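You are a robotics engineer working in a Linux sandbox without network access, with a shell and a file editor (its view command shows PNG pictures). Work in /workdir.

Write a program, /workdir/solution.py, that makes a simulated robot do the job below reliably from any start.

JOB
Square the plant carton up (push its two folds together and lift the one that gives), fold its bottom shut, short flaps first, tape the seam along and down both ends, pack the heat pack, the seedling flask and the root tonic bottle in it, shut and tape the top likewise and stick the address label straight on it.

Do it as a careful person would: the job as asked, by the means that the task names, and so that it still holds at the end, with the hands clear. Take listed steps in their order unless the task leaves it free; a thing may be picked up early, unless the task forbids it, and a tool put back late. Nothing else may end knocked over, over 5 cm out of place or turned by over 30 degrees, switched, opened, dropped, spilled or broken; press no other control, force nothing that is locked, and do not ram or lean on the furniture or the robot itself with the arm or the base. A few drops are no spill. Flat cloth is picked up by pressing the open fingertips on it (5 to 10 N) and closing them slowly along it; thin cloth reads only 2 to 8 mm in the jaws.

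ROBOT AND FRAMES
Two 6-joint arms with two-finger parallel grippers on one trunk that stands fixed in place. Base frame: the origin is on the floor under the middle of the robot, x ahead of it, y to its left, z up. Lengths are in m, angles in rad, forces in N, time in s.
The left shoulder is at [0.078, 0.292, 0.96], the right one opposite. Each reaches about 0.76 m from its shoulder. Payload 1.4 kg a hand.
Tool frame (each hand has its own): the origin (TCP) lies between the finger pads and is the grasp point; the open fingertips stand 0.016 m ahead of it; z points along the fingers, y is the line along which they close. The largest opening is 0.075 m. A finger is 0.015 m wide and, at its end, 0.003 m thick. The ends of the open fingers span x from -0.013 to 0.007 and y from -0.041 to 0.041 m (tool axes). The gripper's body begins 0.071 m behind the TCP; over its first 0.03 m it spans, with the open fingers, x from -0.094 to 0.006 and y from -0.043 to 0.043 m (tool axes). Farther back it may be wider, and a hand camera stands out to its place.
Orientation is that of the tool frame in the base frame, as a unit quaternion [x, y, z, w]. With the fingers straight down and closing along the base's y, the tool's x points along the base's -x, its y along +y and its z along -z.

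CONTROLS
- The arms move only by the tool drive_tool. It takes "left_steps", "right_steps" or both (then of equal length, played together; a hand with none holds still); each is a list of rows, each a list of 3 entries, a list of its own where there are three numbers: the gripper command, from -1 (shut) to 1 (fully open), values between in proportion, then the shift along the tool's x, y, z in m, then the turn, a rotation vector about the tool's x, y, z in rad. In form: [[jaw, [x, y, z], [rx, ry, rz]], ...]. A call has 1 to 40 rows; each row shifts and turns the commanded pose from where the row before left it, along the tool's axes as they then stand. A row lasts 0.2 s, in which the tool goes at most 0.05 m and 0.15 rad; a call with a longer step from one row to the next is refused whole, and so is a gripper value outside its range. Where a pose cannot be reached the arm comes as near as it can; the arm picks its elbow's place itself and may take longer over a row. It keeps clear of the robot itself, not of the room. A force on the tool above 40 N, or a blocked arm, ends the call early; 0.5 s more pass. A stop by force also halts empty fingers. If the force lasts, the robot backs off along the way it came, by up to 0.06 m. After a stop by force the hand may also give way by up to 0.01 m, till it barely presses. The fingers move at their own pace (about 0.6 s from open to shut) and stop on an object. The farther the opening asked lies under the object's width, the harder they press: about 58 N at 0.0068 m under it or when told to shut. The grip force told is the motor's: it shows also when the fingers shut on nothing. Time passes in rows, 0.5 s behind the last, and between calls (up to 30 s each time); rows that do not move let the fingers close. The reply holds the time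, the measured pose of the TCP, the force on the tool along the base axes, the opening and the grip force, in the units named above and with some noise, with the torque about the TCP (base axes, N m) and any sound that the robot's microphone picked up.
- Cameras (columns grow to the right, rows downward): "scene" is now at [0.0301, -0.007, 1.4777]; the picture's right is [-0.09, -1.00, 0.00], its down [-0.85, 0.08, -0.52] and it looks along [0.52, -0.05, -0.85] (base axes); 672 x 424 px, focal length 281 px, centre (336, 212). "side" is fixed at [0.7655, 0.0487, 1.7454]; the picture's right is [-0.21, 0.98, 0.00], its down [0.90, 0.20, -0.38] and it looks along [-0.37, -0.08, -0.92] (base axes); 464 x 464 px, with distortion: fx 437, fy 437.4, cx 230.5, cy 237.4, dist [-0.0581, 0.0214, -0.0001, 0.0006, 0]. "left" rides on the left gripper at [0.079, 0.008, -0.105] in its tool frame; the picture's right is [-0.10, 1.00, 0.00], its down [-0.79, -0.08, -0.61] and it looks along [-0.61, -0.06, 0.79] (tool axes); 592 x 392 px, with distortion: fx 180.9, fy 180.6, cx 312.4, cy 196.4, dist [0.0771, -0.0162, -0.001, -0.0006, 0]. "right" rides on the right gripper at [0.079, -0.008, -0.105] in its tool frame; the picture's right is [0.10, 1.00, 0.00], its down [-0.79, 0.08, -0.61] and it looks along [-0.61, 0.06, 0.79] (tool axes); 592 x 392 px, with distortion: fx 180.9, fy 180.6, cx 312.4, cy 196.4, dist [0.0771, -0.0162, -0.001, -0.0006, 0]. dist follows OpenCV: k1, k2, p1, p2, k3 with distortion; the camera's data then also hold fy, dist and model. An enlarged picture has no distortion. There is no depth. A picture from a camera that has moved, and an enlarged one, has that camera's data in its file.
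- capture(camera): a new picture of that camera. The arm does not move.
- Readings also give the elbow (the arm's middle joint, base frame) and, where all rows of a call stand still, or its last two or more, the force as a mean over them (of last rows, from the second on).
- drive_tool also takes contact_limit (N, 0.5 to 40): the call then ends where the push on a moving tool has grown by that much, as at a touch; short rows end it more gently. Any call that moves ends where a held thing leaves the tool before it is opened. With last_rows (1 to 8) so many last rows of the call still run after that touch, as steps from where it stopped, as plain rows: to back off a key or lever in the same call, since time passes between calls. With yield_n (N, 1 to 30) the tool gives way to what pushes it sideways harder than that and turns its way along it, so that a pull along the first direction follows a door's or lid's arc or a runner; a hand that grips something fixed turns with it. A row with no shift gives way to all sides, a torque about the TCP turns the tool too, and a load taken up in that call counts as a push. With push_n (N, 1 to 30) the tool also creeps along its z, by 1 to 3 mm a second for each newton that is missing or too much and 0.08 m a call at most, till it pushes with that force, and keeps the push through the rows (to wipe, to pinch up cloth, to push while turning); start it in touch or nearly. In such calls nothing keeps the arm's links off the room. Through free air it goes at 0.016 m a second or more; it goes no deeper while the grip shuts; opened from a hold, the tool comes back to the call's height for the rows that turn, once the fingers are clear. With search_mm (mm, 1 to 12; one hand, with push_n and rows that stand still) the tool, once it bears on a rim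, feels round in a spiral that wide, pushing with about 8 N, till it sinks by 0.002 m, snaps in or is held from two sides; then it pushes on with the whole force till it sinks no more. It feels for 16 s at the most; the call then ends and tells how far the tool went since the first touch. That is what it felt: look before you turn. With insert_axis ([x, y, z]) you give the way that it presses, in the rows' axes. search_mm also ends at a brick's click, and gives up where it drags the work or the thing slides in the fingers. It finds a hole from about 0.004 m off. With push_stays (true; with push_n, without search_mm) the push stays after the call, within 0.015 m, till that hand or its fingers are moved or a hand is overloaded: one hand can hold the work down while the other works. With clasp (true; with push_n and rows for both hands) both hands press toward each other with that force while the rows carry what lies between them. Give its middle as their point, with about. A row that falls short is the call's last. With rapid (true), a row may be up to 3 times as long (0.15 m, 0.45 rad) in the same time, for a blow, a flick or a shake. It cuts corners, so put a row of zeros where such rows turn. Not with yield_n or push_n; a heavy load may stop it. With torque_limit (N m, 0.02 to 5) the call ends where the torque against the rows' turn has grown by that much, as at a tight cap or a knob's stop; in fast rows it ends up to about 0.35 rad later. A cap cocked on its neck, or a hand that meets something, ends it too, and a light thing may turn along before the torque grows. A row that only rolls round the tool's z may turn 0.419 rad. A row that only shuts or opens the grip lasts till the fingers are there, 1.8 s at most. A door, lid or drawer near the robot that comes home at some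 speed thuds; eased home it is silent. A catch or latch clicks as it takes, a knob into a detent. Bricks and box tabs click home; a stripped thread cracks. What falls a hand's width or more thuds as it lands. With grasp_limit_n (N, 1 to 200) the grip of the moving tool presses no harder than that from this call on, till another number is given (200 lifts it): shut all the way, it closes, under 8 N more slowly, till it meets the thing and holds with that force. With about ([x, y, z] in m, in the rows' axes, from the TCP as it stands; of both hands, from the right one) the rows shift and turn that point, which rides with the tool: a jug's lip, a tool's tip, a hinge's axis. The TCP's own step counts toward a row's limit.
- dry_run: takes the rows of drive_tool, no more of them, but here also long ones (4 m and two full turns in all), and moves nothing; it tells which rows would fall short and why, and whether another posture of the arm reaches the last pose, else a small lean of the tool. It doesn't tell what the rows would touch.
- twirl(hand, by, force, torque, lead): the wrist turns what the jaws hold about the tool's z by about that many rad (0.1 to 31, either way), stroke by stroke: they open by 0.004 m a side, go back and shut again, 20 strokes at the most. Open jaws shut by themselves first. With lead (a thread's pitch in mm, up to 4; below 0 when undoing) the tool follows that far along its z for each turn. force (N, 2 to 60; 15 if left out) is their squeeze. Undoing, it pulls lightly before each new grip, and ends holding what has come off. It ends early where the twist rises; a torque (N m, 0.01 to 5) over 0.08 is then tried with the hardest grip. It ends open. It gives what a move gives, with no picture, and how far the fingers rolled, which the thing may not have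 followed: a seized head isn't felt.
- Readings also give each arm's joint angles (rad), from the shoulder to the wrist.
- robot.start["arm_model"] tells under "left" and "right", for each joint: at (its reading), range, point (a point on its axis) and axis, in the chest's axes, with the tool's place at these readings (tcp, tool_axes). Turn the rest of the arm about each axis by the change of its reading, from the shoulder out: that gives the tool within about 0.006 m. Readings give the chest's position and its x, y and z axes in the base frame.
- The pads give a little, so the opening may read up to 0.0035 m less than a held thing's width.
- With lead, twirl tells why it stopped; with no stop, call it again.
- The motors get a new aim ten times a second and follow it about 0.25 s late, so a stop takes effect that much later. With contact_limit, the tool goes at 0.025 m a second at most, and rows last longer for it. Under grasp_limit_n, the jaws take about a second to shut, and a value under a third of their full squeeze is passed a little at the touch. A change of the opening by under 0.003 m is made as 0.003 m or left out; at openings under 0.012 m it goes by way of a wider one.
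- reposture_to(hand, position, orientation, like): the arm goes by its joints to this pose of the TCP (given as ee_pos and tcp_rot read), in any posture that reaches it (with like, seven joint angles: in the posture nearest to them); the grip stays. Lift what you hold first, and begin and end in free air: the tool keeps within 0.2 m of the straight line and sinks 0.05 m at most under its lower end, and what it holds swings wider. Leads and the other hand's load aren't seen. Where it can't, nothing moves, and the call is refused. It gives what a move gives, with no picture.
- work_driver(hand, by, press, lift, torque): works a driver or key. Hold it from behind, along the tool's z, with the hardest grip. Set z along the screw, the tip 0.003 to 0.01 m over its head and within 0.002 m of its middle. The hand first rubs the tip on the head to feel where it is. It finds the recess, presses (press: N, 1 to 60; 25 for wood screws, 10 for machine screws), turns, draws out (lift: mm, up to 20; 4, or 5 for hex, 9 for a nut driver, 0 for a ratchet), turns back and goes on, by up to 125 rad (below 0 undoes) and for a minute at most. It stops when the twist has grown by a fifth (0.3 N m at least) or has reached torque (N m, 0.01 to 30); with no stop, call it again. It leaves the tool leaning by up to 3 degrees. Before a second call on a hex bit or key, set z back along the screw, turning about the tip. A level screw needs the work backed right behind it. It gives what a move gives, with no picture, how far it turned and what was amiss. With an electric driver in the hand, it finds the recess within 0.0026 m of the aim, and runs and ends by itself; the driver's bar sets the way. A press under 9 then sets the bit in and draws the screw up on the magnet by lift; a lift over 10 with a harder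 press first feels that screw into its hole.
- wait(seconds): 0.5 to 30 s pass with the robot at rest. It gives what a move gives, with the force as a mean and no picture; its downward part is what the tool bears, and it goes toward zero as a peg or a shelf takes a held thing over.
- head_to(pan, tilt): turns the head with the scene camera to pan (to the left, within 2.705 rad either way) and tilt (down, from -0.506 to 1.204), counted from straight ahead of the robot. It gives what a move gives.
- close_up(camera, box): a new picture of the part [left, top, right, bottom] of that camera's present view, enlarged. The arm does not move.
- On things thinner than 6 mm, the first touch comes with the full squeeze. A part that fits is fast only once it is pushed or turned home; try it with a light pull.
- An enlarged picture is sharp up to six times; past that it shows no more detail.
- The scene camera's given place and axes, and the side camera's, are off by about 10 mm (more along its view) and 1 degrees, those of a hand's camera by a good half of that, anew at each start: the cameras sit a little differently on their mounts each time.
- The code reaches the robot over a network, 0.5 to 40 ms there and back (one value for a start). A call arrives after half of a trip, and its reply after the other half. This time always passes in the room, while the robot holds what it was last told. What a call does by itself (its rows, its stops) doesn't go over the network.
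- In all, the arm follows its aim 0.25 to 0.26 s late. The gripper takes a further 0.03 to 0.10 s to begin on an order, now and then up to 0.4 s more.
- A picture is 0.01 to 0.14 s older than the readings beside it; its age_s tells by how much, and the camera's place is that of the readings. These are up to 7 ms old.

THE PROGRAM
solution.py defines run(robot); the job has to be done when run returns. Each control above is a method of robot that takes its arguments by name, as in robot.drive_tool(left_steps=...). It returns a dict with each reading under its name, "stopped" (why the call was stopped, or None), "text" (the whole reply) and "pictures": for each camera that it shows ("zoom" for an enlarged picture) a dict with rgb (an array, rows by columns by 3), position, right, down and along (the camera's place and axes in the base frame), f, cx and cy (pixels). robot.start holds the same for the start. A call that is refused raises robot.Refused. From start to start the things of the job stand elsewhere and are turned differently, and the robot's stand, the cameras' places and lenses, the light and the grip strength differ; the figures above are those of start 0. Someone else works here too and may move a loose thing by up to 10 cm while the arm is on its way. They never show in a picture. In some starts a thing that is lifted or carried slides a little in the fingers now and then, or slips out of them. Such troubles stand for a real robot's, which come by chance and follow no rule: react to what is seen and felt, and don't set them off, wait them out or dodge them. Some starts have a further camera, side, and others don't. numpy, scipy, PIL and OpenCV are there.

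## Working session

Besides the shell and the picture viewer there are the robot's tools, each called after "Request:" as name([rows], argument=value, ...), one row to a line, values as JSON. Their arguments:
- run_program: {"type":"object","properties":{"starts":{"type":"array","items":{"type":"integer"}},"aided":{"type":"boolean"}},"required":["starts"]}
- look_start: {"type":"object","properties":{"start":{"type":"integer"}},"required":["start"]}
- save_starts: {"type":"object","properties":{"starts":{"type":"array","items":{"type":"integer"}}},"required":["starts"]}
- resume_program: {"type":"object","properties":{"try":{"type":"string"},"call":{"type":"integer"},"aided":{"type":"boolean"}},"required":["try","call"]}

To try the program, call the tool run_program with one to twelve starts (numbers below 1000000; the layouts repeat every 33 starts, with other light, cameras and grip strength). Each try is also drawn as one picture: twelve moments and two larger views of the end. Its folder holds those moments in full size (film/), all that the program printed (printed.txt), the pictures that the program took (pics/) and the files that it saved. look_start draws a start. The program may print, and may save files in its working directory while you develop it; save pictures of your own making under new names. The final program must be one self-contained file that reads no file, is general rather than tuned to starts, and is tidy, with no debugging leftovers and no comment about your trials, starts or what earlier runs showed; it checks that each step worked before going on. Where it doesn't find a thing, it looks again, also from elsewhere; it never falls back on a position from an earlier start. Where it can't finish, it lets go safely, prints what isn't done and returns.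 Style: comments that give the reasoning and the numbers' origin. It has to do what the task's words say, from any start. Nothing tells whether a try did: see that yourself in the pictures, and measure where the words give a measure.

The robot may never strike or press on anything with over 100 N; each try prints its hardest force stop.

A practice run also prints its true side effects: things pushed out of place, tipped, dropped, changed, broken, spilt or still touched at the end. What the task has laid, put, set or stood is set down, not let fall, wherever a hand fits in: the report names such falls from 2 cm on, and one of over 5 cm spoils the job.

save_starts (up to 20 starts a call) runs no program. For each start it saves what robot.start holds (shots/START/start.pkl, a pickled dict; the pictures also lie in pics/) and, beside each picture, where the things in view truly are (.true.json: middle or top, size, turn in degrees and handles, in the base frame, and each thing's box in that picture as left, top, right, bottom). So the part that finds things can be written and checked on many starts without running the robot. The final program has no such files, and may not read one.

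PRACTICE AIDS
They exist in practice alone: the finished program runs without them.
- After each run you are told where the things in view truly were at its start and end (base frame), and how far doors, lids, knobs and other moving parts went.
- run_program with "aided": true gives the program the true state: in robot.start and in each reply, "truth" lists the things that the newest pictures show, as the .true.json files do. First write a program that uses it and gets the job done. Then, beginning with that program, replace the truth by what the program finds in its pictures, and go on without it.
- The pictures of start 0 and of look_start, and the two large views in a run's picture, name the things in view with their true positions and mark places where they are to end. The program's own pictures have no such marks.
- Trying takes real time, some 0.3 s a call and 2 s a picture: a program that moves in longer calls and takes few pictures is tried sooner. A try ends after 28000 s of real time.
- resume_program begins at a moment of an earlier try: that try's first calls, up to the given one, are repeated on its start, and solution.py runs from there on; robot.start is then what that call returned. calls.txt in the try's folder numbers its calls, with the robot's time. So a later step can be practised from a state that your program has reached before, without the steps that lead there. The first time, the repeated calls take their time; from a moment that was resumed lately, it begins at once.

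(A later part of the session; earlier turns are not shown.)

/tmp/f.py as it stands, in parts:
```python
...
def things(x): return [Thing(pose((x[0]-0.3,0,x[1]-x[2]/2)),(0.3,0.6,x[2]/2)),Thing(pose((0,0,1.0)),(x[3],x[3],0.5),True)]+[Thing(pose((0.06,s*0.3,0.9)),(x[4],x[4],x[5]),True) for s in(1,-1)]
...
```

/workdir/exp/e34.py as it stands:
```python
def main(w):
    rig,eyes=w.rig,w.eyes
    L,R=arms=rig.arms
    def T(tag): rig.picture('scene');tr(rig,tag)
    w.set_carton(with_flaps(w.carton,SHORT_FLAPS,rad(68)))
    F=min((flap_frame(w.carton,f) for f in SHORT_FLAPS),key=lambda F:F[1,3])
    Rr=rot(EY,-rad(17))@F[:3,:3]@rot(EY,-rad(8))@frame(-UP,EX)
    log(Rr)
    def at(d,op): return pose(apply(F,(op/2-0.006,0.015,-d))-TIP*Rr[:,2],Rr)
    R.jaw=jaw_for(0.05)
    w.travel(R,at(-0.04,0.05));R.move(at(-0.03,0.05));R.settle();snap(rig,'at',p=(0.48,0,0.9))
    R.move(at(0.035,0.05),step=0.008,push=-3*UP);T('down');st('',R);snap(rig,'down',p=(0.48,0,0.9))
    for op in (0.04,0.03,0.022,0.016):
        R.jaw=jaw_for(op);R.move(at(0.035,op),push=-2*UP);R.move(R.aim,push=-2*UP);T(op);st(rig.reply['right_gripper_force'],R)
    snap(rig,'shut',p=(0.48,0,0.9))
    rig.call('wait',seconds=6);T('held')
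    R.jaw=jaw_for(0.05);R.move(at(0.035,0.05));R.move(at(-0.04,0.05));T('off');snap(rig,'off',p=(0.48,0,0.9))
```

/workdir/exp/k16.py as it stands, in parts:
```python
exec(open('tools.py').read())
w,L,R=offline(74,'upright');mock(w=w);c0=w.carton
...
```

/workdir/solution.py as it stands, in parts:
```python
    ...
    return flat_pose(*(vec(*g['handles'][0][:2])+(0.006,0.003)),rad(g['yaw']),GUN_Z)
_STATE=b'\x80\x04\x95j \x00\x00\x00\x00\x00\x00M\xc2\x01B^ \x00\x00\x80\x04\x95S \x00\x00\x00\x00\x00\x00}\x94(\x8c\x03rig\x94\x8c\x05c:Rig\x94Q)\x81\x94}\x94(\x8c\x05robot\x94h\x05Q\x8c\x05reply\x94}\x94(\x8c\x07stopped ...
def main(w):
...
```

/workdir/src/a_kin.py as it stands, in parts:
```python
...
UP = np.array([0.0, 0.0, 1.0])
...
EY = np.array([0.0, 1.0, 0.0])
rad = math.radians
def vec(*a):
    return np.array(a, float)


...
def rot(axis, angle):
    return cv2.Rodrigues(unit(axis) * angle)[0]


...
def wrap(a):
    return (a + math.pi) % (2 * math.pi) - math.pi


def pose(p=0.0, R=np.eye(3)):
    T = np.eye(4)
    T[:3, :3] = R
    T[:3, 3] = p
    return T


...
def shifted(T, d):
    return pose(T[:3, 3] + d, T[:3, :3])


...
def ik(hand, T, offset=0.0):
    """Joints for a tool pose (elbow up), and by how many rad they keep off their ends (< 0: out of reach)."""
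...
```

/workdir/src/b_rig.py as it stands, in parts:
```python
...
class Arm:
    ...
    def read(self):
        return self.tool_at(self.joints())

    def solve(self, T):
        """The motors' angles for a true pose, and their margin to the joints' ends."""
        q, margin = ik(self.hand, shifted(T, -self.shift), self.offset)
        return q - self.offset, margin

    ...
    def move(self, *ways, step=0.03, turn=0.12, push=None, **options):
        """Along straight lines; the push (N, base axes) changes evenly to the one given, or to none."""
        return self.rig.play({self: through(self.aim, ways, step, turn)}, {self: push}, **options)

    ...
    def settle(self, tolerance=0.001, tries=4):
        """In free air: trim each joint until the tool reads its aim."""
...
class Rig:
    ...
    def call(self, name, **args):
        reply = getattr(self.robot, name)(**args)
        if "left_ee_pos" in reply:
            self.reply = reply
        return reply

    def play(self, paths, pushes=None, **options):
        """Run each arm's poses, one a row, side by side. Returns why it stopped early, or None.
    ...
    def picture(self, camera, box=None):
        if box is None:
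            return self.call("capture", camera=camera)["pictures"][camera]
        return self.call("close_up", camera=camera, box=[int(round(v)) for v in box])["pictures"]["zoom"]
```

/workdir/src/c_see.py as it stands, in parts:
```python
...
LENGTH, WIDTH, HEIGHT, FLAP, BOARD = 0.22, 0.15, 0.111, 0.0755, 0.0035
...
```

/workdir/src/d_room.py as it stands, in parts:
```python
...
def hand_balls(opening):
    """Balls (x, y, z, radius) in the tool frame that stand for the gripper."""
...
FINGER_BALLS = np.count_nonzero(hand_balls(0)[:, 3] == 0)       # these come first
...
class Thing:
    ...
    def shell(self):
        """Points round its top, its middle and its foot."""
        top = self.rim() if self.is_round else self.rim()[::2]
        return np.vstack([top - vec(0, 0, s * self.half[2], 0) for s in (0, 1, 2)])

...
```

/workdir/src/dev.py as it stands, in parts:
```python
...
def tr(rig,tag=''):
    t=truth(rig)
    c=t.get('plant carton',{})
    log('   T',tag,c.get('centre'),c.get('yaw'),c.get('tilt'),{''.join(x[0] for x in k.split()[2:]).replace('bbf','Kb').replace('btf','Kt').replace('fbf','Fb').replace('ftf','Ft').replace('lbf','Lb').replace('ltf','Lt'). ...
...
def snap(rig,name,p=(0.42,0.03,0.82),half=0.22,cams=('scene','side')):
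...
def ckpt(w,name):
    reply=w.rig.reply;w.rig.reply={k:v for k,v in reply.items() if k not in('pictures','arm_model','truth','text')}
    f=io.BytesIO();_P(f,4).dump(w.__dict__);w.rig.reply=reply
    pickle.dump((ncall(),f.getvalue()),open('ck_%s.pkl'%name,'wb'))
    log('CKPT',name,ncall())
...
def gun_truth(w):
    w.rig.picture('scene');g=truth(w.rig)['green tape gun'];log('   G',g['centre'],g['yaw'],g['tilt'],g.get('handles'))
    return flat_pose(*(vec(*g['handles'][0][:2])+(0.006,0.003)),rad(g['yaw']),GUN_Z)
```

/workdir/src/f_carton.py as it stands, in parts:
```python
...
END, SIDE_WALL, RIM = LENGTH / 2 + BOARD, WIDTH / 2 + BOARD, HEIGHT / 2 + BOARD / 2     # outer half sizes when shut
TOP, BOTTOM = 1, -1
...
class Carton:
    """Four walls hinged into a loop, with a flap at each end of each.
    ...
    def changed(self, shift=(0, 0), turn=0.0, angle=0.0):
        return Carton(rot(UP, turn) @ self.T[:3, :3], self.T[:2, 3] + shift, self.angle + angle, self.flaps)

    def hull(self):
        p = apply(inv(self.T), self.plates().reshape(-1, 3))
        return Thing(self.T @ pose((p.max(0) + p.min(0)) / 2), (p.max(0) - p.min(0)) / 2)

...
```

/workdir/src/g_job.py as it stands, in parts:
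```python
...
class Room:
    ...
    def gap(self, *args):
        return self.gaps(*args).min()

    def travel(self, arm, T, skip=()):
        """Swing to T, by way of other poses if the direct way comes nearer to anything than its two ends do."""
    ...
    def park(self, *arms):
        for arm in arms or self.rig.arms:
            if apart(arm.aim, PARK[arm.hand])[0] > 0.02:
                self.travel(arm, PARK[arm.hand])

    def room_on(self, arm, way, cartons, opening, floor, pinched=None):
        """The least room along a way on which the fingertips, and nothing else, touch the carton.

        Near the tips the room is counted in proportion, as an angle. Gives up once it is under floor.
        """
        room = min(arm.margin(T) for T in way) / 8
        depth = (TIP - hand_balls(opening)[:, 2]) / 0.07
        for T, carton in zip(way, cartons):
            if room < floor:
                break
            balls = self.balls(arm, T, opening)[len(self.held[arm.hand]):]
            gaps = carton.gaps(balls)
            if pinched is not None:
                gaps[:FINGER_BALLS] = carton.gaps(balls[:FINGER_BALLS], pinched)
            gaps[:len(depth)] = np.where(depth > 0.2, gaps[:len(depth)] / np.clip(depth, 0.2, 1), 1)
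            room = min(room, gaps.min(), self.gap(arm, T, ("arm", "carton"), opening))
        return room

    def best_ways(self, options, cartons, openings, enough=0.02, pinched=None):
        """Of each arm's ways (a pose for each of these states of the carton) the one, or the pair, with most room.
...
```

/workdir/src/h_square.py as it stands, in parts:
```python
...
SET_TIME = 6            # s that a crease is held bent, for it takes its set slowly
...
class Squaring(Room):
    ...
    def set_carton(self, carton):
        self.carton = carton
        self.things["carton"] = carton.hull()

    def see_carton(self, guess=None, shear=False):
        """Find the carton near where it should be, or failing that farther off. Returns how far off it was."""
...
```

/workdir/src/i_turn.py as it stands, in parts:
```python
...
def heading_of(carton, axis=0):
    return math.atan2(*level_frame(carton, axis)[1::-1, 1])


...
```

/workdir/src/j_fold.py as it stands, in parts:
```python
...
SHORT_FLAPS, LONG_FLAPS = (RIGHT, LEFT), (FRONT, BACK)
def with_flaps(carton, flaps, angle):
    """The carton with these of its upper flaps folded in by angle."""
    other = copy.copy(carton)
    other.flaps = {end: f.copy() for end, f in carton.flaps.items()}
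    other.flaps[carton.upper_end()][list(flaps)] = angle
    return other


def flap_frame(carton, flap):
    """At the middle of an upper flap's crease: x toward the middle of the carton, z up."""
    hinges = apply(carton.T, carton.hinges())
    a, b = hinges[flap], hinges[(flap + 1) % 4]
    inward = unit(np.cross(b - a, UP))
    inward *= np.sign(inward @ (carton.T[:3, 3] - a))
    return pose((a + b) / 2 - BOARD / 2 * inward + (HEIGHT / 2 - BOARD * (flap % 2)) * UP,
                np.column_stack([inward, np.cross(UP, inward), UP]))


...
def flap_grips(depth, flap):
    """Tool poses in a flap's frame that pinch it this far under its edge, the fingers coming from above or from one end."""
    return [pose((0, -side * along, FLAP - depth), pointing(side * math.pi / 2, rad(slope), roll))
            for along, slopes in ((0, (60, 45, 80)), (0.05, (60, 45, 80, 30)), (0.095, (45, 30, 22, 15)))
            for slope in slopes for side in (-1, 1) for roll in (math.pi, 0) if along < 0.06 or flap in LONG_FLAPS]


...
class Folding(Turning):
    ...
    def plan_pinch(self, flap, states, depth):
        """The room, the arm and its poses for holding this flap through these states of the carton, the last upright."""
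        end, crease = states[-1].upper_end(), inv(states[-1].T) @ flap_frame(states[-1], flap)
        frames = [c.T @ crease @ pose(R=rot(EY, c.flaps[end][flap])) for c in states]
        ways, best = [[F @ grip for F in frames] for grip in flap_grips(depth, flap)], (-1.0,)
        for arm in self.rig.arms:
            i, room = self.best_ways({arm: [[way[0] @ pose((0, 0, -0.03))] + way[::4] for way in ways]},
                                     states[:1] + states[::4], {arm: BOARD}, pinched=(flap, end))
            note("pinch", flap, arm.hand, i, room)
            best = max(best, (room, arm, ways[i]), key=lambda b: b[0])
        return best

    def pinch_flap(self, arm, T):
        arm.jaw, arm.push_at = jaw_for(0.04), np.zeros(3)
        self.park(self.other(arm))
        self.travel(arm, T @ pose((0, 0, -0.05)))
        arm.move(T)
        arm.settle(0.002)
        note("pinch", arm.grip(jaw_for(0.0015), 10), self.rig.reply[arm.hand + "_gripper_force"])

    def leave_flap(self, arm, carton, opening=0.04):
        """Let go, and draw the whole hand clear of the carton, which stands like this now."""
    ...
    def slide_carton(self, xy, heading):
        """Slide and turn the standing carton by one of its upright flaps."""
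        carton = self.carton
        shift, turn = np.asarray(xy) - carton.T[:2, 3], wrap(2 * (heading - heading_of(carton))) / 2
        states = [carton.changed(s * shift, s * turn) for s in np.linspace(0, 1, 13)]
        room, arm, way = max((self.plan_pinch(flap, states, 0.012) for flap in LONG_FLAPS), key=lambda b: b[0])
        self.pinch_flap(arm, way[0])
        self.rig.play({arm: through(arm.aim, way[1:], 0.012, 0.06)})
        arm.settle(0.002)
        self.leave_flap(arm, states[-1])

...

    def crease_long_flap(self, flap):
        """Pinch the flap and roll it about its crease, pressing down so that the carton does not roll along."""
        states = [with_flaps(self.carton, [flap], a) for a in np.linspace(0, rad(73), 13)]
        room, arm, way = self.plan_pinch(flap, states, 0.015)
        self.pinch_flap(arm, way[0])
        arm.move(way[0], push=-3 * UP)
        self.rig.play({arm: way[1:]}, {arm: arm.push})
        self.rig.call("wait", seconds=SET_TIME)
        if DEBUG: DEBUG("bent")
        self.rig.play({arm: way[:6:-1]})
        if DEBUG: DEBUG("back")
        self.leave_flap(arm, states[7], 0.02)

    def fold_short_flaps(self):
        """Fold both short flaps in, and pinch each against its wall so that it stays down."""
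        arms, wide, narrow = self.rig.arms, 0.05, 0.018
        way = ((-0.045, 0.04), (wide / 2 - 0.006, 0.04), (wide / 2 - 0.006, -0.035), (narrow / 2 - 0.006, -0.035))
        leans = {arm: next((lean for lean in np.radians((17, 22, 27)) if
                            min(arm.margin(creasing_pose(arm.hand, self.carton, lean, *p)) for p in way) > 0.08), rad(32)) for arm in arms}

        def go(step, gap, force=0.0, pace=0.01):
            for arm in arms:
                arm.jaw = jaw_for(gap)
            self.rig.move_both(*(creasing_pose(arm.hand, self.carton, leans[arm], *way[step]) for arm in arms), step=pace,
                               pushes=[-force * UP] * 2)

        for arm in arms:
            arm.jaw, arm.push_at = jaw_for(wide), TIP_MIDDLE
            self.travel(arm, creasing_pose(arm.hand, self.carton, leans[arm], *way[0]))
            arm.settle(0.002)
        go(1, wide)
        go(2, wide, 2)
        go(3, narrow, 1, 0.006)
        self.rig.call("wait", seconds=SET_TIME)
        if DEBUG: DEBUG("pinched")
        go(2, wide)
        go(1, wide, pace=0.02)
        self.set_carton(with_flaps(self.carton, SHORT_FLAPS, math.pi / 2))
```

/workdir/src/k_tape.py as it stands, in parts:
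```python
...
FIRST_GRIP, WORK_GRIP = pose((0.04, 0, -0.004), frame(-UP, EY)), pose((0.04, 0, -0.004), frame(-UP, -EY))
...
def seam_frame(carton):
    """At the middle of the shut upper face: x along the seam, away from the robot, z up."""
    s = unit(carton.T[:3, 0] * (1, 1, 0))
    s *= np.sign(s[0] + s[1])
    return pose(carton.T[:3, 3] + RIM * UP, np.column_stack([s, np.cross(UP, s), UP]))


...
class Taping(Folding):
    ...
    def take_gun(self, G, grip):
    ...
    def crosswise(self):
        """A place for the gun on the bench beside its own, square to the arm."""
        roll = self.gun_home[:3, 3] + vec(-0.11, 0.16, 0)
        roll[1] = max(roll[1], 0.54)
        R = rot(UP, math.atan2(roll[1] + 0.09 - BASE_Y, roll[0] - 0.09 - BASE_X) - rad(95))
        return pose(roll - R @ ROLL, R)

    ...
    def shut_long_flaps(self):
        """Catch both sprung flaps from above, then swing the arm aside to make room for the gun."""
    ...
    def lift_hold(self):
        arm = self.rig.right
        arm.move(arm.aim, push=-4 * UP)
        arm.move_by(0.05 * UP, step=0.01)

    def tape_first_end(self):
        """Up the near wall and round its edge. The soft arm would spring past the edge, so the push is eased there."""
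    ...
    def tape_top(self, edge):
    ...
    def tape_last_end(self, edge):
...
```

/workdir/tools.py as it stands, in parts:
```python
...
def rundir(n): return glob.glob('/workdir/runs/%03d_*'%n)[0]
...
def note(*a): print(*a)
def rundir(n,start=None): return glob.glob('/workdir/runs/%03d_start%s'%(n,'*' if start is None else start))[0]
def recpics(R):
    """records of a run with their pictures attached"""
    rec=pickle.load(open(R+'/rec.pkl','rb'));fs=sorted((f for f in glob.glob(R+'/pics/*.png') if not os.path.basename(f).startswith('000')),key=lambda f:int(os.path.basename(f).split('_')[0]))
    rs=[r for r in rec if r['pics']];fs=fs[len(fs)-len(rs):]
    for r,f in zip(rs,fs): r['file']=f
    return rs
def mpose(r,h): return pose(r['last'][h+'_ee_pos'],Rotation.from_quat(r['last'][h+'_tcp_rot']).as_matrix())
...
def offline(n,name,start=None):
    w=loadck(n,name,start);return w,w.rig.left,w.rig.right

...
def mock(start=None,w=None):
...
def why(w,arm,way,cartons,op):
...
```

```bash
cd /workdir; R=$(./last); ./lg | sed -e "s/'[KFLR]b': [0-9.]*,\?//g" | grep -v "^\[.*pinch . "; ./mont 2 800 $R/s_*.png
```

```text
[450] pack flask 0.0085
[460] take flask 0.052 0.053
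   T over [0.488, 0.086, 0.797] -38.0 90 { 'Kt': 0.7,   'Ft': 0.8,  'Lt': 0.1,  'Rt': 0.5, }
{'heat': ([0.48, -0.034, 0.759], 0), 'seed': ([0.459, 0.051, 0.956], 10), 'root': ([0.711, 0.214, 0.781], 0)}
   T in [0.488, 0.086, 0.797] -38.0 90 { 'Kt': 0.7,   'Ft': 0.8,  'Lt': 0.1,   }
{'heat': ([0.48, -0.034, 0.759], 0), 'seed': ([0.46, 0.053, 0.783], 0), 'root': ([0.711, 0.214, 0.781], 0)}
[475] carton False [0.4475 0.0269 0.7973] 89.99470929910474 fill 0.884 off 0.0012
CKPT flas 475
[475] pack bottle -1.0
[475] fetch bottle 0.008250851323371972
[486] take bottle 0.0364 0.038
   T over [0.488, 0.086, 0.797] -38.0 90 { 'Kt': 0.7,   'Ft': 0.8,  'Lt': 0.1,   'Rt': 0.5}
{'heat': ([0.48, -0.034, 0.759], 0), 'seed': ([0.46, 0.053, 0.783], 0), 'root': ([0.469, 0.259, 0.83], 0)}
   T in [0.488, 0.086, 0.797] -38.0 90 { 'Kt': 0.7,   'Ft': 0.8,  'Lt': 0.1,   }
{'heat': ([0.48, -0.034, 0.759], 0), 'seed': ([0.46, 0.053, 0.783], 0), 'root': ([0.472, 0.259, 0.781], 0)}
   T fetched [0.488, 0.086, 0.797] -38.0 90 { 'Kt': 0.7,   'Ft': 0.8,  'Lt': 0.1,   'Rt': 0.5}
{'heat': ([0.48, -0.034, 0.759], 0), 'seed': ([0.46, 0.053, 0.783], 0), 'root': ([0.472, 0.259, 0.781], 0)}
[500] pack bottle 0.0085
[511] take bottle 0.0224 0.023
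   T over [0.488, 0.086, 0.797] -38.0 90 { 'Kt': 0.7,   'Ft': 0.8,  'Lt': 0.1,  'Rt': 0.5, }
{'heat': ([0.48, -0.034, 0.759], 0), 'seed': ([0.46, 0.053, 0.783], 0), 'root': ([0.406, -0.001, 0.959], 12)}
   T in [0.488, 0.086, 0.797] -38.0 90 { 'Kt': 0.7,   'Ft': 0.8,  'Lt': 0.1,   }
{'heat': ([0.48, -0.034, 0.759], 0), 'seed': ([0.46, 0.053, 0.783], 0), 'root': ([0.409, -0.001, 0.785], 1)}
[523] carton False [0.4475 0.0269 0.7973] 89.99470929910474 fill 0.883 off 0.0000
CKPT bott 523
   T packed [0.488, 0.086, 0.797] -38.0 90 {}
{'heat': ([0.48, -0.034, 0.759], 0), 'seed': ([0.46, 0.053, 0.783], 0), 'root': ([0.409, -0.001, 0.785], 0)}
[531] pinch 0.0034 9.4
[540] carton False [ 0.4763 -0.0012  0.7973] 89.99470929910474 fill 0.906 off 0.0072
   T at90 [0.546, -0.001, 0.797] -89.0 90 {}
{'heat': ([0.447, -0.069, 0.758], 0), 'seed': ([0.503, 0.001, 0.783], 0), 'root': ([0.429, 0.006, 0.785], 0)}
CKPT at90 541
  !! call 549 drive_tool stopped in row 3 (right hand): the held thing left the tool; the commanded pose is now the measured one []
   T pinched [0.545, -0.001, 0.797] -89.0 90 { 'Kt': -0.1,   'Ft': 0.8,  'Lt': 155.8,   'Rt': 158.0, }
{'heat': ([0.446, -0.069, 0.758], 0), 'seed': ([0.502, 0.001, 0.783], 0), 'root': ([0.427, 0.006, 0.785], 0)}
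[558] carton False [ 0.4744 -0.0012  0.7973] 89.99470929910474 fill 0.913 off 0.0019
   T short [0.544, -0.001, 0.797] -89.0 90 {}
{'heat': ([0.446, -0.069, 0.758], 0), 'seed': ([0.501, 0.001, 0.783], 0), 'root': ([0.427, 0.006, 0.785], 0)}
CKPT short 561
[564] pinch 0.0031 13.9
[573] carton False [0.4563 0.0094 0.7973] 89.99470929910474 fill 0.877 off 0.0056
   T slid [0.49, -0.058, 0.797] -149.0 90 {}
{'heat': ([0.381, -0.006, 0.758], 0), 'seed': ([0.47, -0.019, 0.783], 0), 'root': ([0.436, 0.048, 0.785], 0)}
CKPT slid 576
[579] pinch 0.0027 54.5
   T bent [0.489, -0.058, 0.797] -150.0 90 { 'Kt': -0.7,   'Ft': 72.0,  'Lt': 93.4,  'Rt': 94.7, }
{'heat': ([0.381, -0.005, 0.758], 0), 'seed': ([0.469, -0.02, 0.783], 0), 'root': ([0.437, 0.048, 0.785], 0)}
   T back [0.488, -0.058, 0.797] -150.0 90 { 'Kt': -0.7,   'Ft': 42.5,  'Lt': 93.4,  'Rt': 94.7, }
{'heat': ([0.38, -0.005, 0.758], 0), 'seed': ([0.468, -0.02, 0.783], 0), 'root': ([0.436, 0.049, 0.785], 0)}
[589] carton False [0.455  0.0094 0.7973] 89.99470929910474 fill 0.842 off 0.0025
[592] pinch 0.0027 53.7
   T bent [0.512, -0.055, 0.795] -153.0 76 { 'Kt': 45.7,   'Ft': 42.4,  'Lt': 93.3,  'Rt': 94.7, }
{'heat': ([0.405, 0.008, 0.78], 14), 'seed': ([0.498, -0.022, 0.789], 14), 'root': ([0.473, 0.042, 0.807], 13)}
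   T back [0.5, -0.036, 0.797] -140.0 90 { 'Kt': 36.4,   'Ft': 40.9,  'Lt': 93.2,  'Rt': 94.7, }
{'heat': ([0.385, -0.003, 0.758], 0), 'seed': ([0.481, -0.008, 0.783], 0), 'root': ([0.438, 0.051, 0.785], 0)}
[602] carton False [0.4569 0.0206 0.7973] 89.99470929910474 fill 0.861 off 0.0397
   T long [0.502, -0.038, 0.797] -138.0 90 {}
{'heat': ([0.386, -0.009, 0.758], 0), 'seed': ([0.481, -0.011, 0.783], 0), 'root': ([0.437, 0.046, 0.785], 0)}
CKPT long 605
```

View /tmp/a.png

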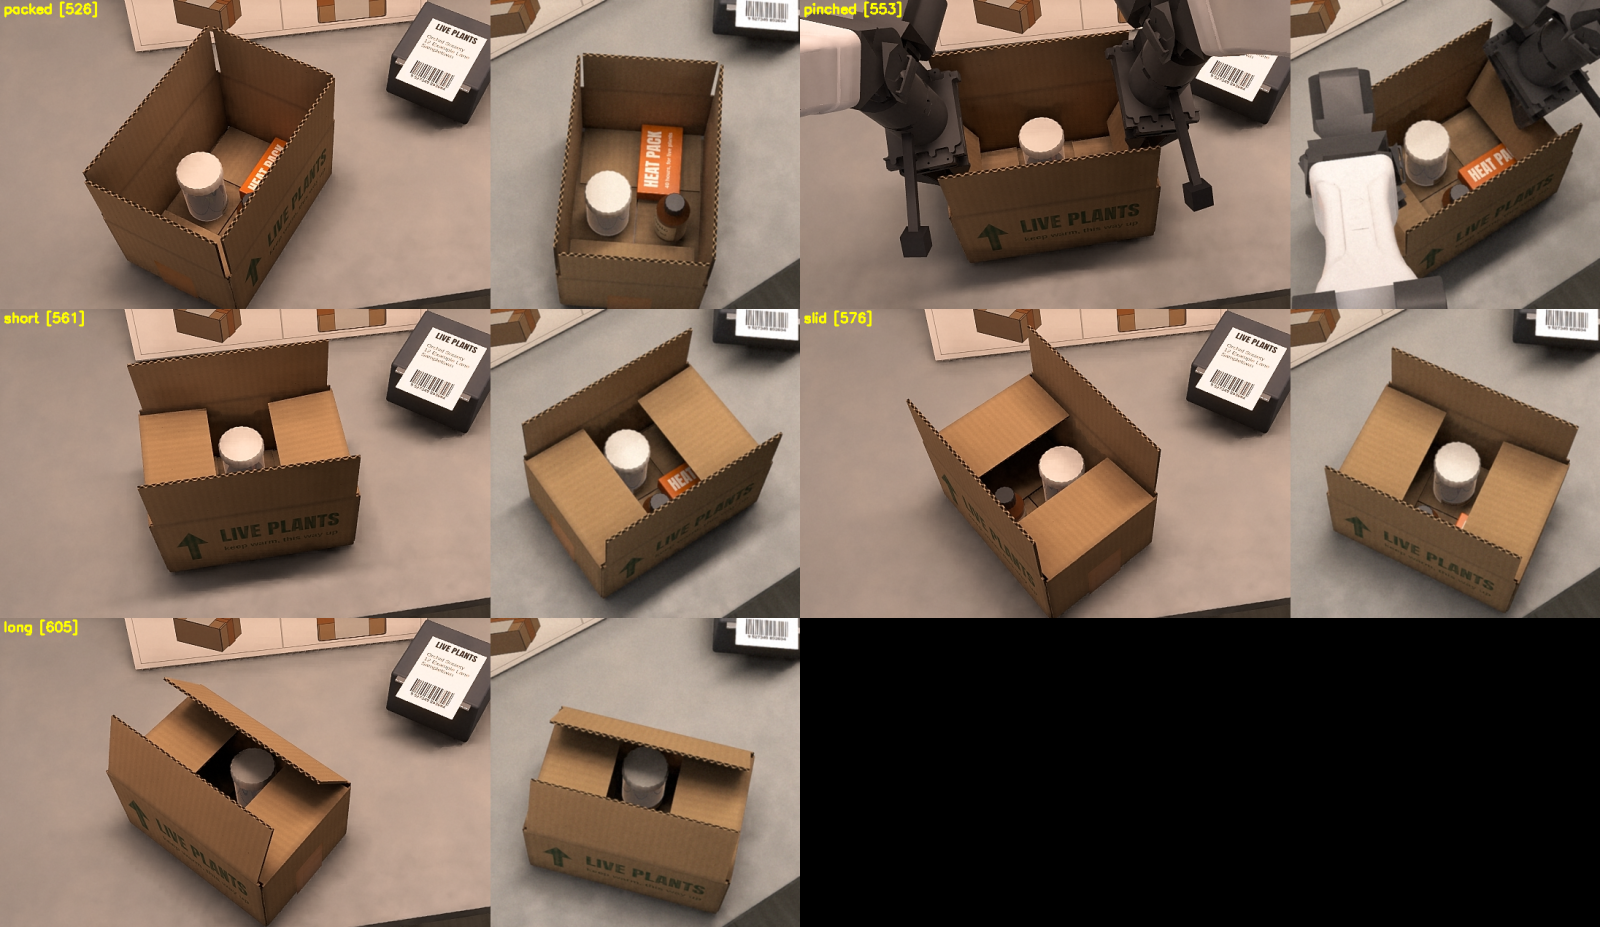

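```bash
cd /workdir; cat > exp/k17.py <<'EOF'
exec(open('tools.py').read())
for nm,(run,ck) in (('top',(76,'short')),('bottom',(62,'slid'))):
 w,L,R=offline(run,ck);mock(w=w);c0=w.carton;w.things={}
 for x in (0.46,0.50):
  for psi in (0,15,30,45,60,90,143):
    c=c0.changed(vec(x,0.01)-c0.T[:2,3],wrap(2*(rad(psi)-heading_of(c0)))/2);w.set_carton(c);out=[]
    for flap in LONG_FLAPS:
        NOTES.clear()
        w.plan_pinch(flap,[with_flaps(c,[flap],a) for a in np.linspace(0,rad(73),13)],0.015)
        out.append('y%+.2f '%flap_frame(c,flap)[1,3]+' '.join(n[8:] for n in NOTES))
    print(nm,x,psi,' | '.join(out))
print([(i,(a,s,sd,r)) for i,(a,s,sd,r) in enumerate((along,slope,side,roll) for along, slopes in ((0, (60, 45, 80)), (0.05, (60, 45, 80, 30)), (0.095, (45, 30, 22, 15))) for slope in slopes for side in (-1, 1) for roll in (180, 0)) if r==180 and sd==-1])
EOF
time python3 exp/k17.py
```

```text
top 0.46 0 y+0.09 left 42 0.008 right 34 -0.003 | y-0.07 left 29 -0.003 right 40 0.008
top 0.46 15 y-0.06 left 29 0.006 right 36 0.003 | y+0.08 left 43 -0.014 right 30 -0.008
top 0.46 30 y-0.06 left 5 -0.011 right 36 0.003 | y+0.08 left 43 -0.096 right 34 0.002
top 0.46 45 y-0.04 left 1 -0.083 right 32 0.002 | y+0.06 left 7 -0.133 right 38 0.003
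top 0.46 60 y-0.03 left 3 -0.096 right 28 -0.008 | y+0.05 left 5 -0.134 right 42 0.013
top 0.46 90 y+0.01 left 39 0.016 right 37 0.016 | y+0.01 left 41 -0.04 right 43 -0.017
top 0.46 143 y+0.07 left 34 0.002 right 7 -0.066 | y-0.05 left 32 0.002 right 5 -0.127
top 0.5 0 y+0.09 left 42 0.013 right 38 0.002 | y-0.07 left 32 0.002 right 40 0.013
top 0.5 15 y-0.06 left 40 0.013 right 40 0.013 | y+0.08 left 42 0.007 right 34 0.002
top 0.5 30 y-0.06 left 25 -0.029 right 36 0.003 | y+0.08 left 43 -0.109 right 34 0.002
top 0.5 45 y-0.04 left 5 -0.109 right 32 0.002 | y+0.06 left 27 -0.135 right 38 0.003
top 0.5 60 y-0.03 left 11 -0.14 right 32 0.002 | y+0.05 left 41 -0.144 right 42 0.013
top 0.5 90 y+0.01 left 39 0.01 right 37 0.016 | y+0.01 left 41 -0.064 right 43 -0.043
top 0.5 143 y+0.07 left 34 0.002 right 7 -0.089 | y-0.05 left 36 0.003 right 25 -0.128
bottom 0.46 0 y+0.09 left 42 0.013 right 42 0.013 | y-0.07 left 40 0.013 right 40 0.013
bottom 0.46 15 y+0.08 left 43 -0.029 right 42 0.013 | y-0.06 left 37 0.016 right 40 0.013
bottom 0.46 30 y+0.08 left 43 -0.11 right 42 0.013 | y-0.06 left 25 -0.037 right 40 0.013
bottom 0.46 45 y+0.06 left 7 -0.148 right 42 0.013 | y-0.04 left 5 -0.11 right 40 0.013
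bottom 0.46 60 y+0.05 left 5 -0.149 right 42 0.013 | y-0.03 left 7 -0.126 right 40 0.013
bottom 0.46 90 y+0.01 left 41 -0.059 right 43 -0.037 | y+0.01 left 39 0.016 right 37 0.016
bottom 0.46 143 y+0.07 left 42 0.013 right 7 -0.093 | y-0.05 left 40 0.013 right 5 -0.143
bottom 0.5 0 y+0.09 left 42 0.013 right 42 0.013 | y-0.07 left 40 0.013 right 40 0.013
bottom 0.5 15 y+0.08 left 42 0.007 right 42 0.013 | y-0.06 left 33 0.015 right 40 0.013
bottom 0.5 30 y+0.08 left 43 -0.12 right 42 0.013 | y-0.06 left 25 -0.049 right 40 0.013
bottom 0.5 45 y+0.06 left 27 -0.15 right 42 0.013 | y-0.04 left 5 -0.134 right 40 0.013
bottom 0.5 60 y+0.05 left 25 -0.154 right 42 0.013 | y-0.03 left 3 -0.172 right 40 0.013
bottom 0.5 90 y+0.01 left 41 -0.081 right 43 -0.06 | y+0.01 left 43 -0.003 right 41 0.015
bottom 0.5 143 y+0.07 left 42 0.013 right 7 -0.115 | y-0.05 left 40 0.013 right 5 -0.142
[(0, (0, 60, -1, 180)), (4, (0, 45, -1, 180)), (8, (0, 80, -1, 180)), (12, (0.05, 60, -1, 180)), (16, (0.05, 45, -1, 180)), (20, (0.05, 80, -1, 180)), (24, (0.05, 30, -1, 180)), (28, (0.095, 45, -1, 180)), (32, (0.095, 30, -1, 180)), (36, (0.095, 22, -1, 180)), (40, (0.095, 15, -1, 180))]
real	0m19.366s
user	0m19.291s
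sys	0m0.135s
```

```bash
cd /workdir; cat > exp/k18.py <<'EOF'
exec(open('tools.py').read())
w,L,R=offline(76,'slid');mock(w=w);c0=w.carton;w.things={}
for x in (0.456,0.48,0.5):
  c=c0.changed(vec(x,0.01)-c0.T[:2,3]);w.set_carton(c)
  for flap,gs in ((0,(36,40)),(2,(34,38,42))):
    states=[with_flaps(c,[flap],a) for a in np.linspace(0,rad(73),4)]
    for g in gs:
        way=[flap_frame(c,flap)@pose(R=rot(EY,s.flaps[TOP][flap]))@flap_grips(0.015,flap)[g] for s in states]
        og=Carton.gaps
        def gg(self,b,but=None):
            o=og(self,b);o[:FINGER_BALLS]=og(self,b[:FINGER_BALLS],(flap,TOP));return o
        Carton.gaps=gg;print(x,flap,g,why(w,R,way,states,BOARD),np.degrees(R.solve(way[-1])[0]).round());Carton.gaps=og
print(hand_balls(BOARD)[[0,4,8,12,16,18,20,24,28]])
rec=pickle.load(open(rundir(76)+'/rec.pkl','rb'))
for r in rec:
    if 591<=r['n']<=596 and r['name'] in('drive_tool','wait'):
        M=mpose(r,'right');print(r['n'],r['name'],np.degrees(ik('right',M)[0]).round(),np.degrees(ik('right',r['told']['right'])[0]).round(),(M[:3,3]-r['aim']['right'][:3,3]).round(3),r['last']['right_contact_force'],r['last']['right_gripper_force'])
EOF
python3 exp/k18.py
```

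```text
0.456 0 36 c109 52 | c109 52 | c71 14 | c56 3 [ 60.  41. 145. -85. -49. -70.]
0.456 0 40 q3 43 | q3 43 | c71 21 | q4 -16 [ 58.  43. 148. -95. -41. -73.]
0.456 2 34 own 33 | own 38 | c96 7 | c66 2 [ 25.  38. 150. -87.  35.  66.]
0.456 2 38 own 24 | own 28 | c61 14 | q4 -19 [ 28.  41. 153. -97.  24.  68.]
0.456 2 42 own 23 | own 25 | q4 19 | q4 -36 [  32.   44.  155. -104.   14.   69.]
0.48 0 36 c110 52 | c110 52 | c71 14 | c56 3 [ 56.  41. 141. -84. -46. -71.]
0.48 0 40 c110 53 | q3 52 | c71 21 | q4 -11 [ 54.  44. 145. -93. -37. -73.]
0.48 2 34 c110 50 | c109 50 | c96 7 | c66 2 [ 23.  39. 144. -82.  37.  66.]
0.48 2 38 own 46 | own 50 | c61 14 | q4 -9 [ 26.  41. 148. -92.  27.  68.]
0.48 2 42 own 47 | own 49 | c61 21 | q4 -25 [ 29.  44. 150. -99.  17.  69.]
0.5 0 36 c110 52 | c110 52 | c71 14 | c56 3 [ 53.  42. 139. -82. -43. -71.]
0.5 0 40 c110 53 | c110 53 | c71 21 | q4 -6 [ 51.  44. 142. -91. -34. -74.]
0.5 2 34 c110 50 | c109 50 | c96 7 | c66 2 [ 21.  40. 140. -79.  38.  65.]
0.5 2 38 c110 52 | c109 52 | c61 14 | q4 -0 [ 24.  42. 144. -88.  28.  68.]
0.5 2 42 c110 53 | c109 53 | c61 21 | q4 -16 [ 27.  44. 146. -95.  19.  69.]
[[-0.003  -0.0018  0.016   0.    ]
 [-0.003   0.0018  0.016   0.    ]
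 [-0.014  -0.0018  0.005   0.    ]
 [-0.014   0.0018  0.005   0.    ]
 [-0.025  -0.0018 -0.006   0.    ]
 [ 0.01   -0.0018 -0.006   0.    ]
 [-0.0075 -0.0077 -0.006   0.    ]
 [ 0.01    0.0018 -0.006   0.    ]
 [-0.043  -0.0018 -0.023   0.    ]]
591 drive_tool [ 58.   6. 134. -16. -24.  11.] [ 58.   7. 133. -17. -23.  11.] [-0.005 -0.003 -0.001] [-4.4, -4.7, 1.3] 0.1
592 drive_tool [ 58.   6. 133. -16. -23.  11.] [ 58.   7. 133. -17. -23.  11.] [-0.002 -0.     0.001] [-2.9, -3.8, 1.2] 53.7
593 drive_tool [ 58.   6. 134. -17. -23.  11.] [ 58.   8. 134. -15. -23.  11.] [-0.004  0.     0.   ] [-1.2, -2.3, 3.7] 13.7
594 drive_tool [ 24.  34. 148. -89.  32.  61.] [ 25.  40. 150. -86.  34.  66.] [0.025 0.001 0.035] [-2.2, -2.8, 29.4] 12.0
595 wait [ 24.  34. 148. -90.  32.  61.] [ 25.  40. 150. -86.  34.  66.] [0.025 0.001 0.034] [0.5, -2.7, 29.0] 12.7
```

```bash
cd /workdir; python3 - <<'EOF'
s=open('src/j_fold.py').read()
s=s.replace('''def flap_frame(carton, flap):''','''def slid(carton, xy, heading, count):
    """The standing carton on its way to xy and this heading, the first state left out."""
    shift, turn = np.asarray(xy) - carton.T[:2, 3], wrap(2 * (heading - heading_of(carton))) / 2
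    return [carton.changed(s * shift, s * turn) for s in np.arange(1, count + 1) / count]


def flap_frame(carton, flap):''')
s=s.replace('''        carton = self.carton
        shift, turn = np.asarray(xy) - carton.T[:2, 3], wrap(2 * (heading - heading_of(carton))) / 2
        states = [carton.changed(s * shift, s * turn) for s in np.linspace(0, 1, 13)]
''','''        states = [self.carton] + slid(self.carton, xy, heading, 12)
''')
s=s.replace('''            best = max(best, (room, arm, ways[i]), key=lambda b: b[0])
        return best
''','''            best = max(best, (min(room, free), arm, ways[i]), key=lambda b: b[0])
        return best
''').replace('''        for arm in self.rig.arms:
            i, room = self.best_ways({arm: [[way[0] @''','''        free = self.carton_room(states[2::2]) + 0.005
        for arm in self.rig.arms:
            i, room = self.best_ways({arm: [[way[0] @''')
a=s.index("    def crease_long_flap");b=s.index("    def fold_short_flaps")
s=s[:a]+'''    def crease_long_flap(self, flap, places, goal=None):
        """Pinch the flap and roll it about its crease, pressing down so that the carton does not roll along.

        That is done at the first of these places that leaves the wrist room; then the carton is slid on to its goal.
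        """
        best = (-1.0,)
        for place in places:
            states = [self.carton] + slid(self.carton, *place, 8)
            states += [with_flaps(states[-1], [flap], rad(a)) for a in (*np.linspace(6, 73, 12), 65, 57, 49, 42)]
            states += slid(states[-1], *(goal or place), 8)
            best = max(best, (*self.plan_pinch(flap, states, 0.015), states), key=lambda b: b[0])
            note("crease", place, best[0])
            if best[0] > 0.011:
                break
        room, arm, way, states = best
        self.pinch_flap(arm, way[0])
        arm.move(*way[1:9], step=0.012, turn=0.06)
        arm.move(arm.aim, push=-3 * UP)
        self.rig.play({arm: way[9:21]}, {arm: arm.push})
        self.rig.call("wait", seconds=SET_TIME)
        if DEBUG: DEBUG("bent")
        arm.move(*way[21:25])
        arm.move(*way[25:], step=0.012, turn=0.06)
        arm.settle(0.002, 2)
        if DEBUG: DEBUG("back")
        self.leave_flap(arm, states[-1], 0.02)

    def crease_long_flaps(self, xy, heading):
        near, far = sorted(LONG_FLAPS, key=lambda flap: flap_frame(self.carton, flap)[0, 3])
        here = self.carton.T[:2, 3]
        self.crease_long_flap(near, [(here + d, rad(a)) for d in (vec(0, 0), vec(-0.02, 0)) for a in (90, 100, 80)])
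        self.park()
        self.see_carton()
        self.crease_long_flap(far, [(vec(x, xy[1]), rad(a)) for x in (xy[0], xy[0] + 0.02, xy[0] + 0.04) for a in (60, 52, 68)], (xy, heading))

'''+s[b:]
open('src/j_fold.py','w').write(s)
s=open('src/g_job.py').read()
s=s.replace('''    def room_on(self''','''    def carton_room(self, states):
        """The least room between the carton, in these states, and the other things."""
        points = np.vstack([t.shell() for name, t in self.things.items() if name != "carton"] + [vec(9, 0, 0, 0)])
        return min(carton.hull().gap(points) for carton in states)

    def room_on(self''')
open('src/g_job.py','w').write(s)
EOF
cat > exp/e47.py <<'EOF'
def main(w):
    global DEBUG
    rig=w.rig;L,R=rig.arms;w.table_edge=0.3
    def D(tag):
        rig.picture('scene');tr(rig,tag)
        if tag in('bent','long','end','shut'): snap(rig,tag,p=(0.46,0,0.85),half=0.17)
    DEBUG=D
    w.crease_long_flaps((0.46,0.01),rad(30));w.park();w.see_carton()
    D('long');ckpt(w,'long')
    G=w.crosswise() if 'MOCK' in globals() else gun_truth(w)
    w.take_gun(G,WORK_GRIP);ckpt(w,'gun')
    S=w.seam=seam_frame(w.carton)
    w.shut_long_flaps();D('shut');ckpt(w,'shut')
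    e=w.tape_first_end();D('first');w.edge=e
    w.tape_top(e);D('top');ckpt(w,'top')
    w.tape_last_end(e+2*END);D('last');ckpt(w,'cut')
    w.lift_hold();w.park(R);w.travel(L,shifted(L.aim,vec(-0.1,0.2,0.03)))
    rig.call('wait',seconds=5);D('end');ckpt(w,'taped')
EOF
./mockrun exp/e47.py 76 short 2>&1 | grep -v "^steer"; ./mk exp/e47.py 76 short
```

```text
pinch 2 left 41 -0.041
pinch 2 right 43 -0.035
crease (array([ 0.4744, -0.0012]), 1.5707963267948966) -0.035
pinch 2 left 40 0.004
pinch 2 right 43 -0.093
crease (array([ 0.4744, -0.0012]), 1.7453292519943295) 0.004
pinch 2 left 41 -0.103
pinch 2 right 42 0.006
crease (array([ 0.4744, -0.0012]), 1.3962634015954636) 0.006
pinch 2 left 41 -0.03
pinch 2 right 43 -0.023
crease (array([ 0.4544, -0.0012]), 1.5707963267948966) 0.006
pinch 2 left 40 0.004
pinch 2 right 43 -0.076
crease (array([ 0.4544, -0.0012]), 1.7453292519943295) 0.006
pinch 2 left 41 -0.084
pinch 2 right 42 0.006
crease (array([ 0.4544, -0.0012]), 1.3962634015954636) 0.006
pinch 0.002 0.1
pinch 0 left 3 -0.083
pinch 0 right 28 0.0
crease (array([0.46, 0.01]), 1.0471975511965976) 0.0
pinch 0 left 22 -0.096
pinch 0 right 28 0.0
crease (array([0.46, 0.01]), 0.9075712110370514) 0.0
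pinch 0 left 7 -0.053
pinch 0 right 28 0.0
crease (array([0.46, 0.01]), 1.1868238913561442) 0.0
pinch 0 left 11 -0.106
pinch 0 right 28 0.0
crease (array([0.48, 0.01]), 1.0471975511965976) 0.0
pinch 0 left 10 -0.111
pinch 0 right 32 0.001
crease (array([0.48, 0.01]), 0.9075712110370514) 0.001
pinch 0 left 7 -0.077
pinch 0 right 28 0.0
crease (array([0.48, 0.01]), 1.1868238913561442) 0.001
pinch 0 left 11 -0.127
pinch 0 right 32 0.001
crease (array([0.5 , 0.01]), 1.0471975511965976) 0.001
pinch 0 left 20 -0.129
pinch 0 right 32 0.001
crease (array([0.5 , 0.01]), 0.9075712110370514) 0.001
pinch 0 left 7 -0.101
pinch 0 right 32 0.001
crease (array([0.5 , 0.01]), 1.1868238913561442) 0.001
pinch 0.002 0.1
gun 0.0
WARN take_gun:56 left gun -0.014; take_gun:58 left gun -0.027; take_gun:60 left gun -0.027 rows 857
resume try runs/076_start17 call 561
```

```bash
cd /workdir; sed -i 's/self.crease_long_flap(near, \[(here/self.crease_long_flap(far, [(here/; s/self.crease_long_flap(far, \[(vec/self.crease_long_flap(near, [(vec/' src/j_fold.py; ./mockrun exp/e47.py 76 short 2>&1 | grep -v "^steer"; ./mk exp/e47.py 76 short
```

```text
pinch 0 left 39 0.016
pinch 0 right 37 0.016
crease (array([ 0.4744, -0.0012]), 1.5707963267948966) 0.016
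pinch 0.002 0.0
pinch 2 left 5 -0.151
pinch 2 right 42 0.013
crease (array([0.46, 0.01]), 1.0471975511965976) 0.013
pinch 0.002 0.1
gun 0.0
WARN leave_flap:82 right own 0.017; take_gun:56 left gun -0.014; take_gun:58 left gun -0.027; take_gun:60 left gun -0.027 rows 858
resume try runs/076_start17 call 561
```

Request:
resume_program(try="runs/076_start17", call=561, aided=true)

```text
start 17: the program ran to its end; ended at 1142 s after 127 calls; force stops 0; side effects: mo gun is still touched; picture: runs/077_start17/film.png
truly, at the start (base frame, m): plant carton middle [0.467, 0.049, 0.742], turned -86.0 degrees; heat pack middle [0.593, 0.217, 0.751], turned 60.0 degrees; plant carton inside top [0.418, 0.046, 0.818], turned -86.0 degrees; seedling flask middle [0.442, 0.234, 0.779], turned 173.0 degrees; root tonic bottle middle [0.711, 0.214, 0.781], turned 143.0 degrees; address label middle [0.585, -0.263, 0.815], turned -128.0 degrees; plant carton back bottom flap middle [0.383, -0.106, 0.751], turned to 0.0 degrees (shut 90.0, open 0.0); plant carton front bottom flap middle [0.374, 0.044, 0.742], turned to 0.0 degrees (shut 90.0, open 0.0); plant carton left bottom flap middle [0.375, 0.079, 0.748], turned to 0.0 degrees (shut 90.0, open 0.0); plant carton back wall middle [0.477, -0.1, 0.751], turned to 178.0 degrees (shut 90.0, open 0.0); plant carton left wall middle [0.465, 0.085, 0.748], turned to 2.0 degrees (shut 90.0, open 0.0); plant carton back top flap middle [0.57, -0.094, 0.751], turned to 0.0 degrees (shut 90.0, open 0.0); plant carton front top flap middle [0.561, 0.055, 0.742], turned to 0.0 degrees (shut 90.0, open 0.0); plant carton left top flap middle [0.555, 0.09, 0.748], turned to 0.0 degrees (shut 90.0, open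 0.0); green tape gun middle [0.517, 0.37, 0.769], turned 1.0 degrees
truly, at the end (base frame, m): plant carton middle [0.721, 0.109, 0.797], turned -133.0 degrees; heat pack middle [0.602, 0.127, 0.758], turned -131.0 degrees; plant carton inside top [0.665, 0.161, 0.748], turned -133.0 degrees; seedling flask middle [0.692, 0.139, 0.783], turned -90.0 degrees; root tonic bottle middle [0.641, 0.195, 0.784], turned 43.0 degrees; address label middle [0.585, -0.263, 0.815], turned -128.0 degrees; green tape gun middle [0.48, 0.289, 1.096], turned -145.0 degrees; plant carton back top flap middle [0.634, 0.185, 0.853], turned to 90.4 degrees (shut 90.0, open 0.0); plant carton back wall middle [0.606, 0.21, 0.797], turned to 91.3 degrees (shut 90.0, open 0.0); plant carton left top flap middle [0.714, 0.213, 0.847], turned to 93.1 degrees (shut 90.0, open 0.0); plant carton right top flap middle [0.613, 0.106, 0.846], turned to 94.5 degrees (shut 90.0, open 0.0); plant carton front top flap middle [0.693, 0.135, 0.853], turned to 90.4 degrees (shut 90.0, open 0.0); pot deck middle [0.518, -0.595, 0.754], turned -2.0 degrees; parts block middle [0.408, -0.82, 0.748], turned -90.0 degrees; plant carton left wall middle [0.739, 0.242, 0.797], turned to 88.7 degrees (shut 90.0, open 0.0); plant carton right wall middle [0.588, 0.077, 0.797], turned to 88.7 degrees (shut 90.0, open 0.0)
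truly, parts that move: plant carton back bottom flap turns from 90 (shut) to 0 (open) degrees: 0 at the start, 0 to 90.3 on the way, 90 at the end; plant carton front bottom flap turns from 90 (shut) to 0 (open) degrees: 0 at the start, 0 to 90.4 on the way, 90 at the end; plant carton left bottom flap turns from 90 (shut) to 0 (open) degrees: 0 at the start, 0 to 91.6 on the way, 90.8 at the end; plant carton back wall turns from 90 (shut) to 0 (open) degrees: 178 at the start, 91.3 to 178 on the way, 91.3 at the end; plant carton left wall turns from 90 (shut) to 0 (open) degrees: 2 at the start, 2 to 88.7 on the way, 88.7 at the end; plant carton back top flap turns from 90 (shut) to 0 (open) degrees: 0 at the start, -0.4 to 90.5 on the way, 90.4 at the end; plant carton front top flap turns from 90 (shut) to 0 (open) degrees: 0 at the start, -0.6 to 90.5 on the way, 90.4 at the end; plant carton left top flap turns from 90 (shut) to 0 (open) degrees: 0 at the start, 0 to 155.8 on the way, 93.1 at the end
```

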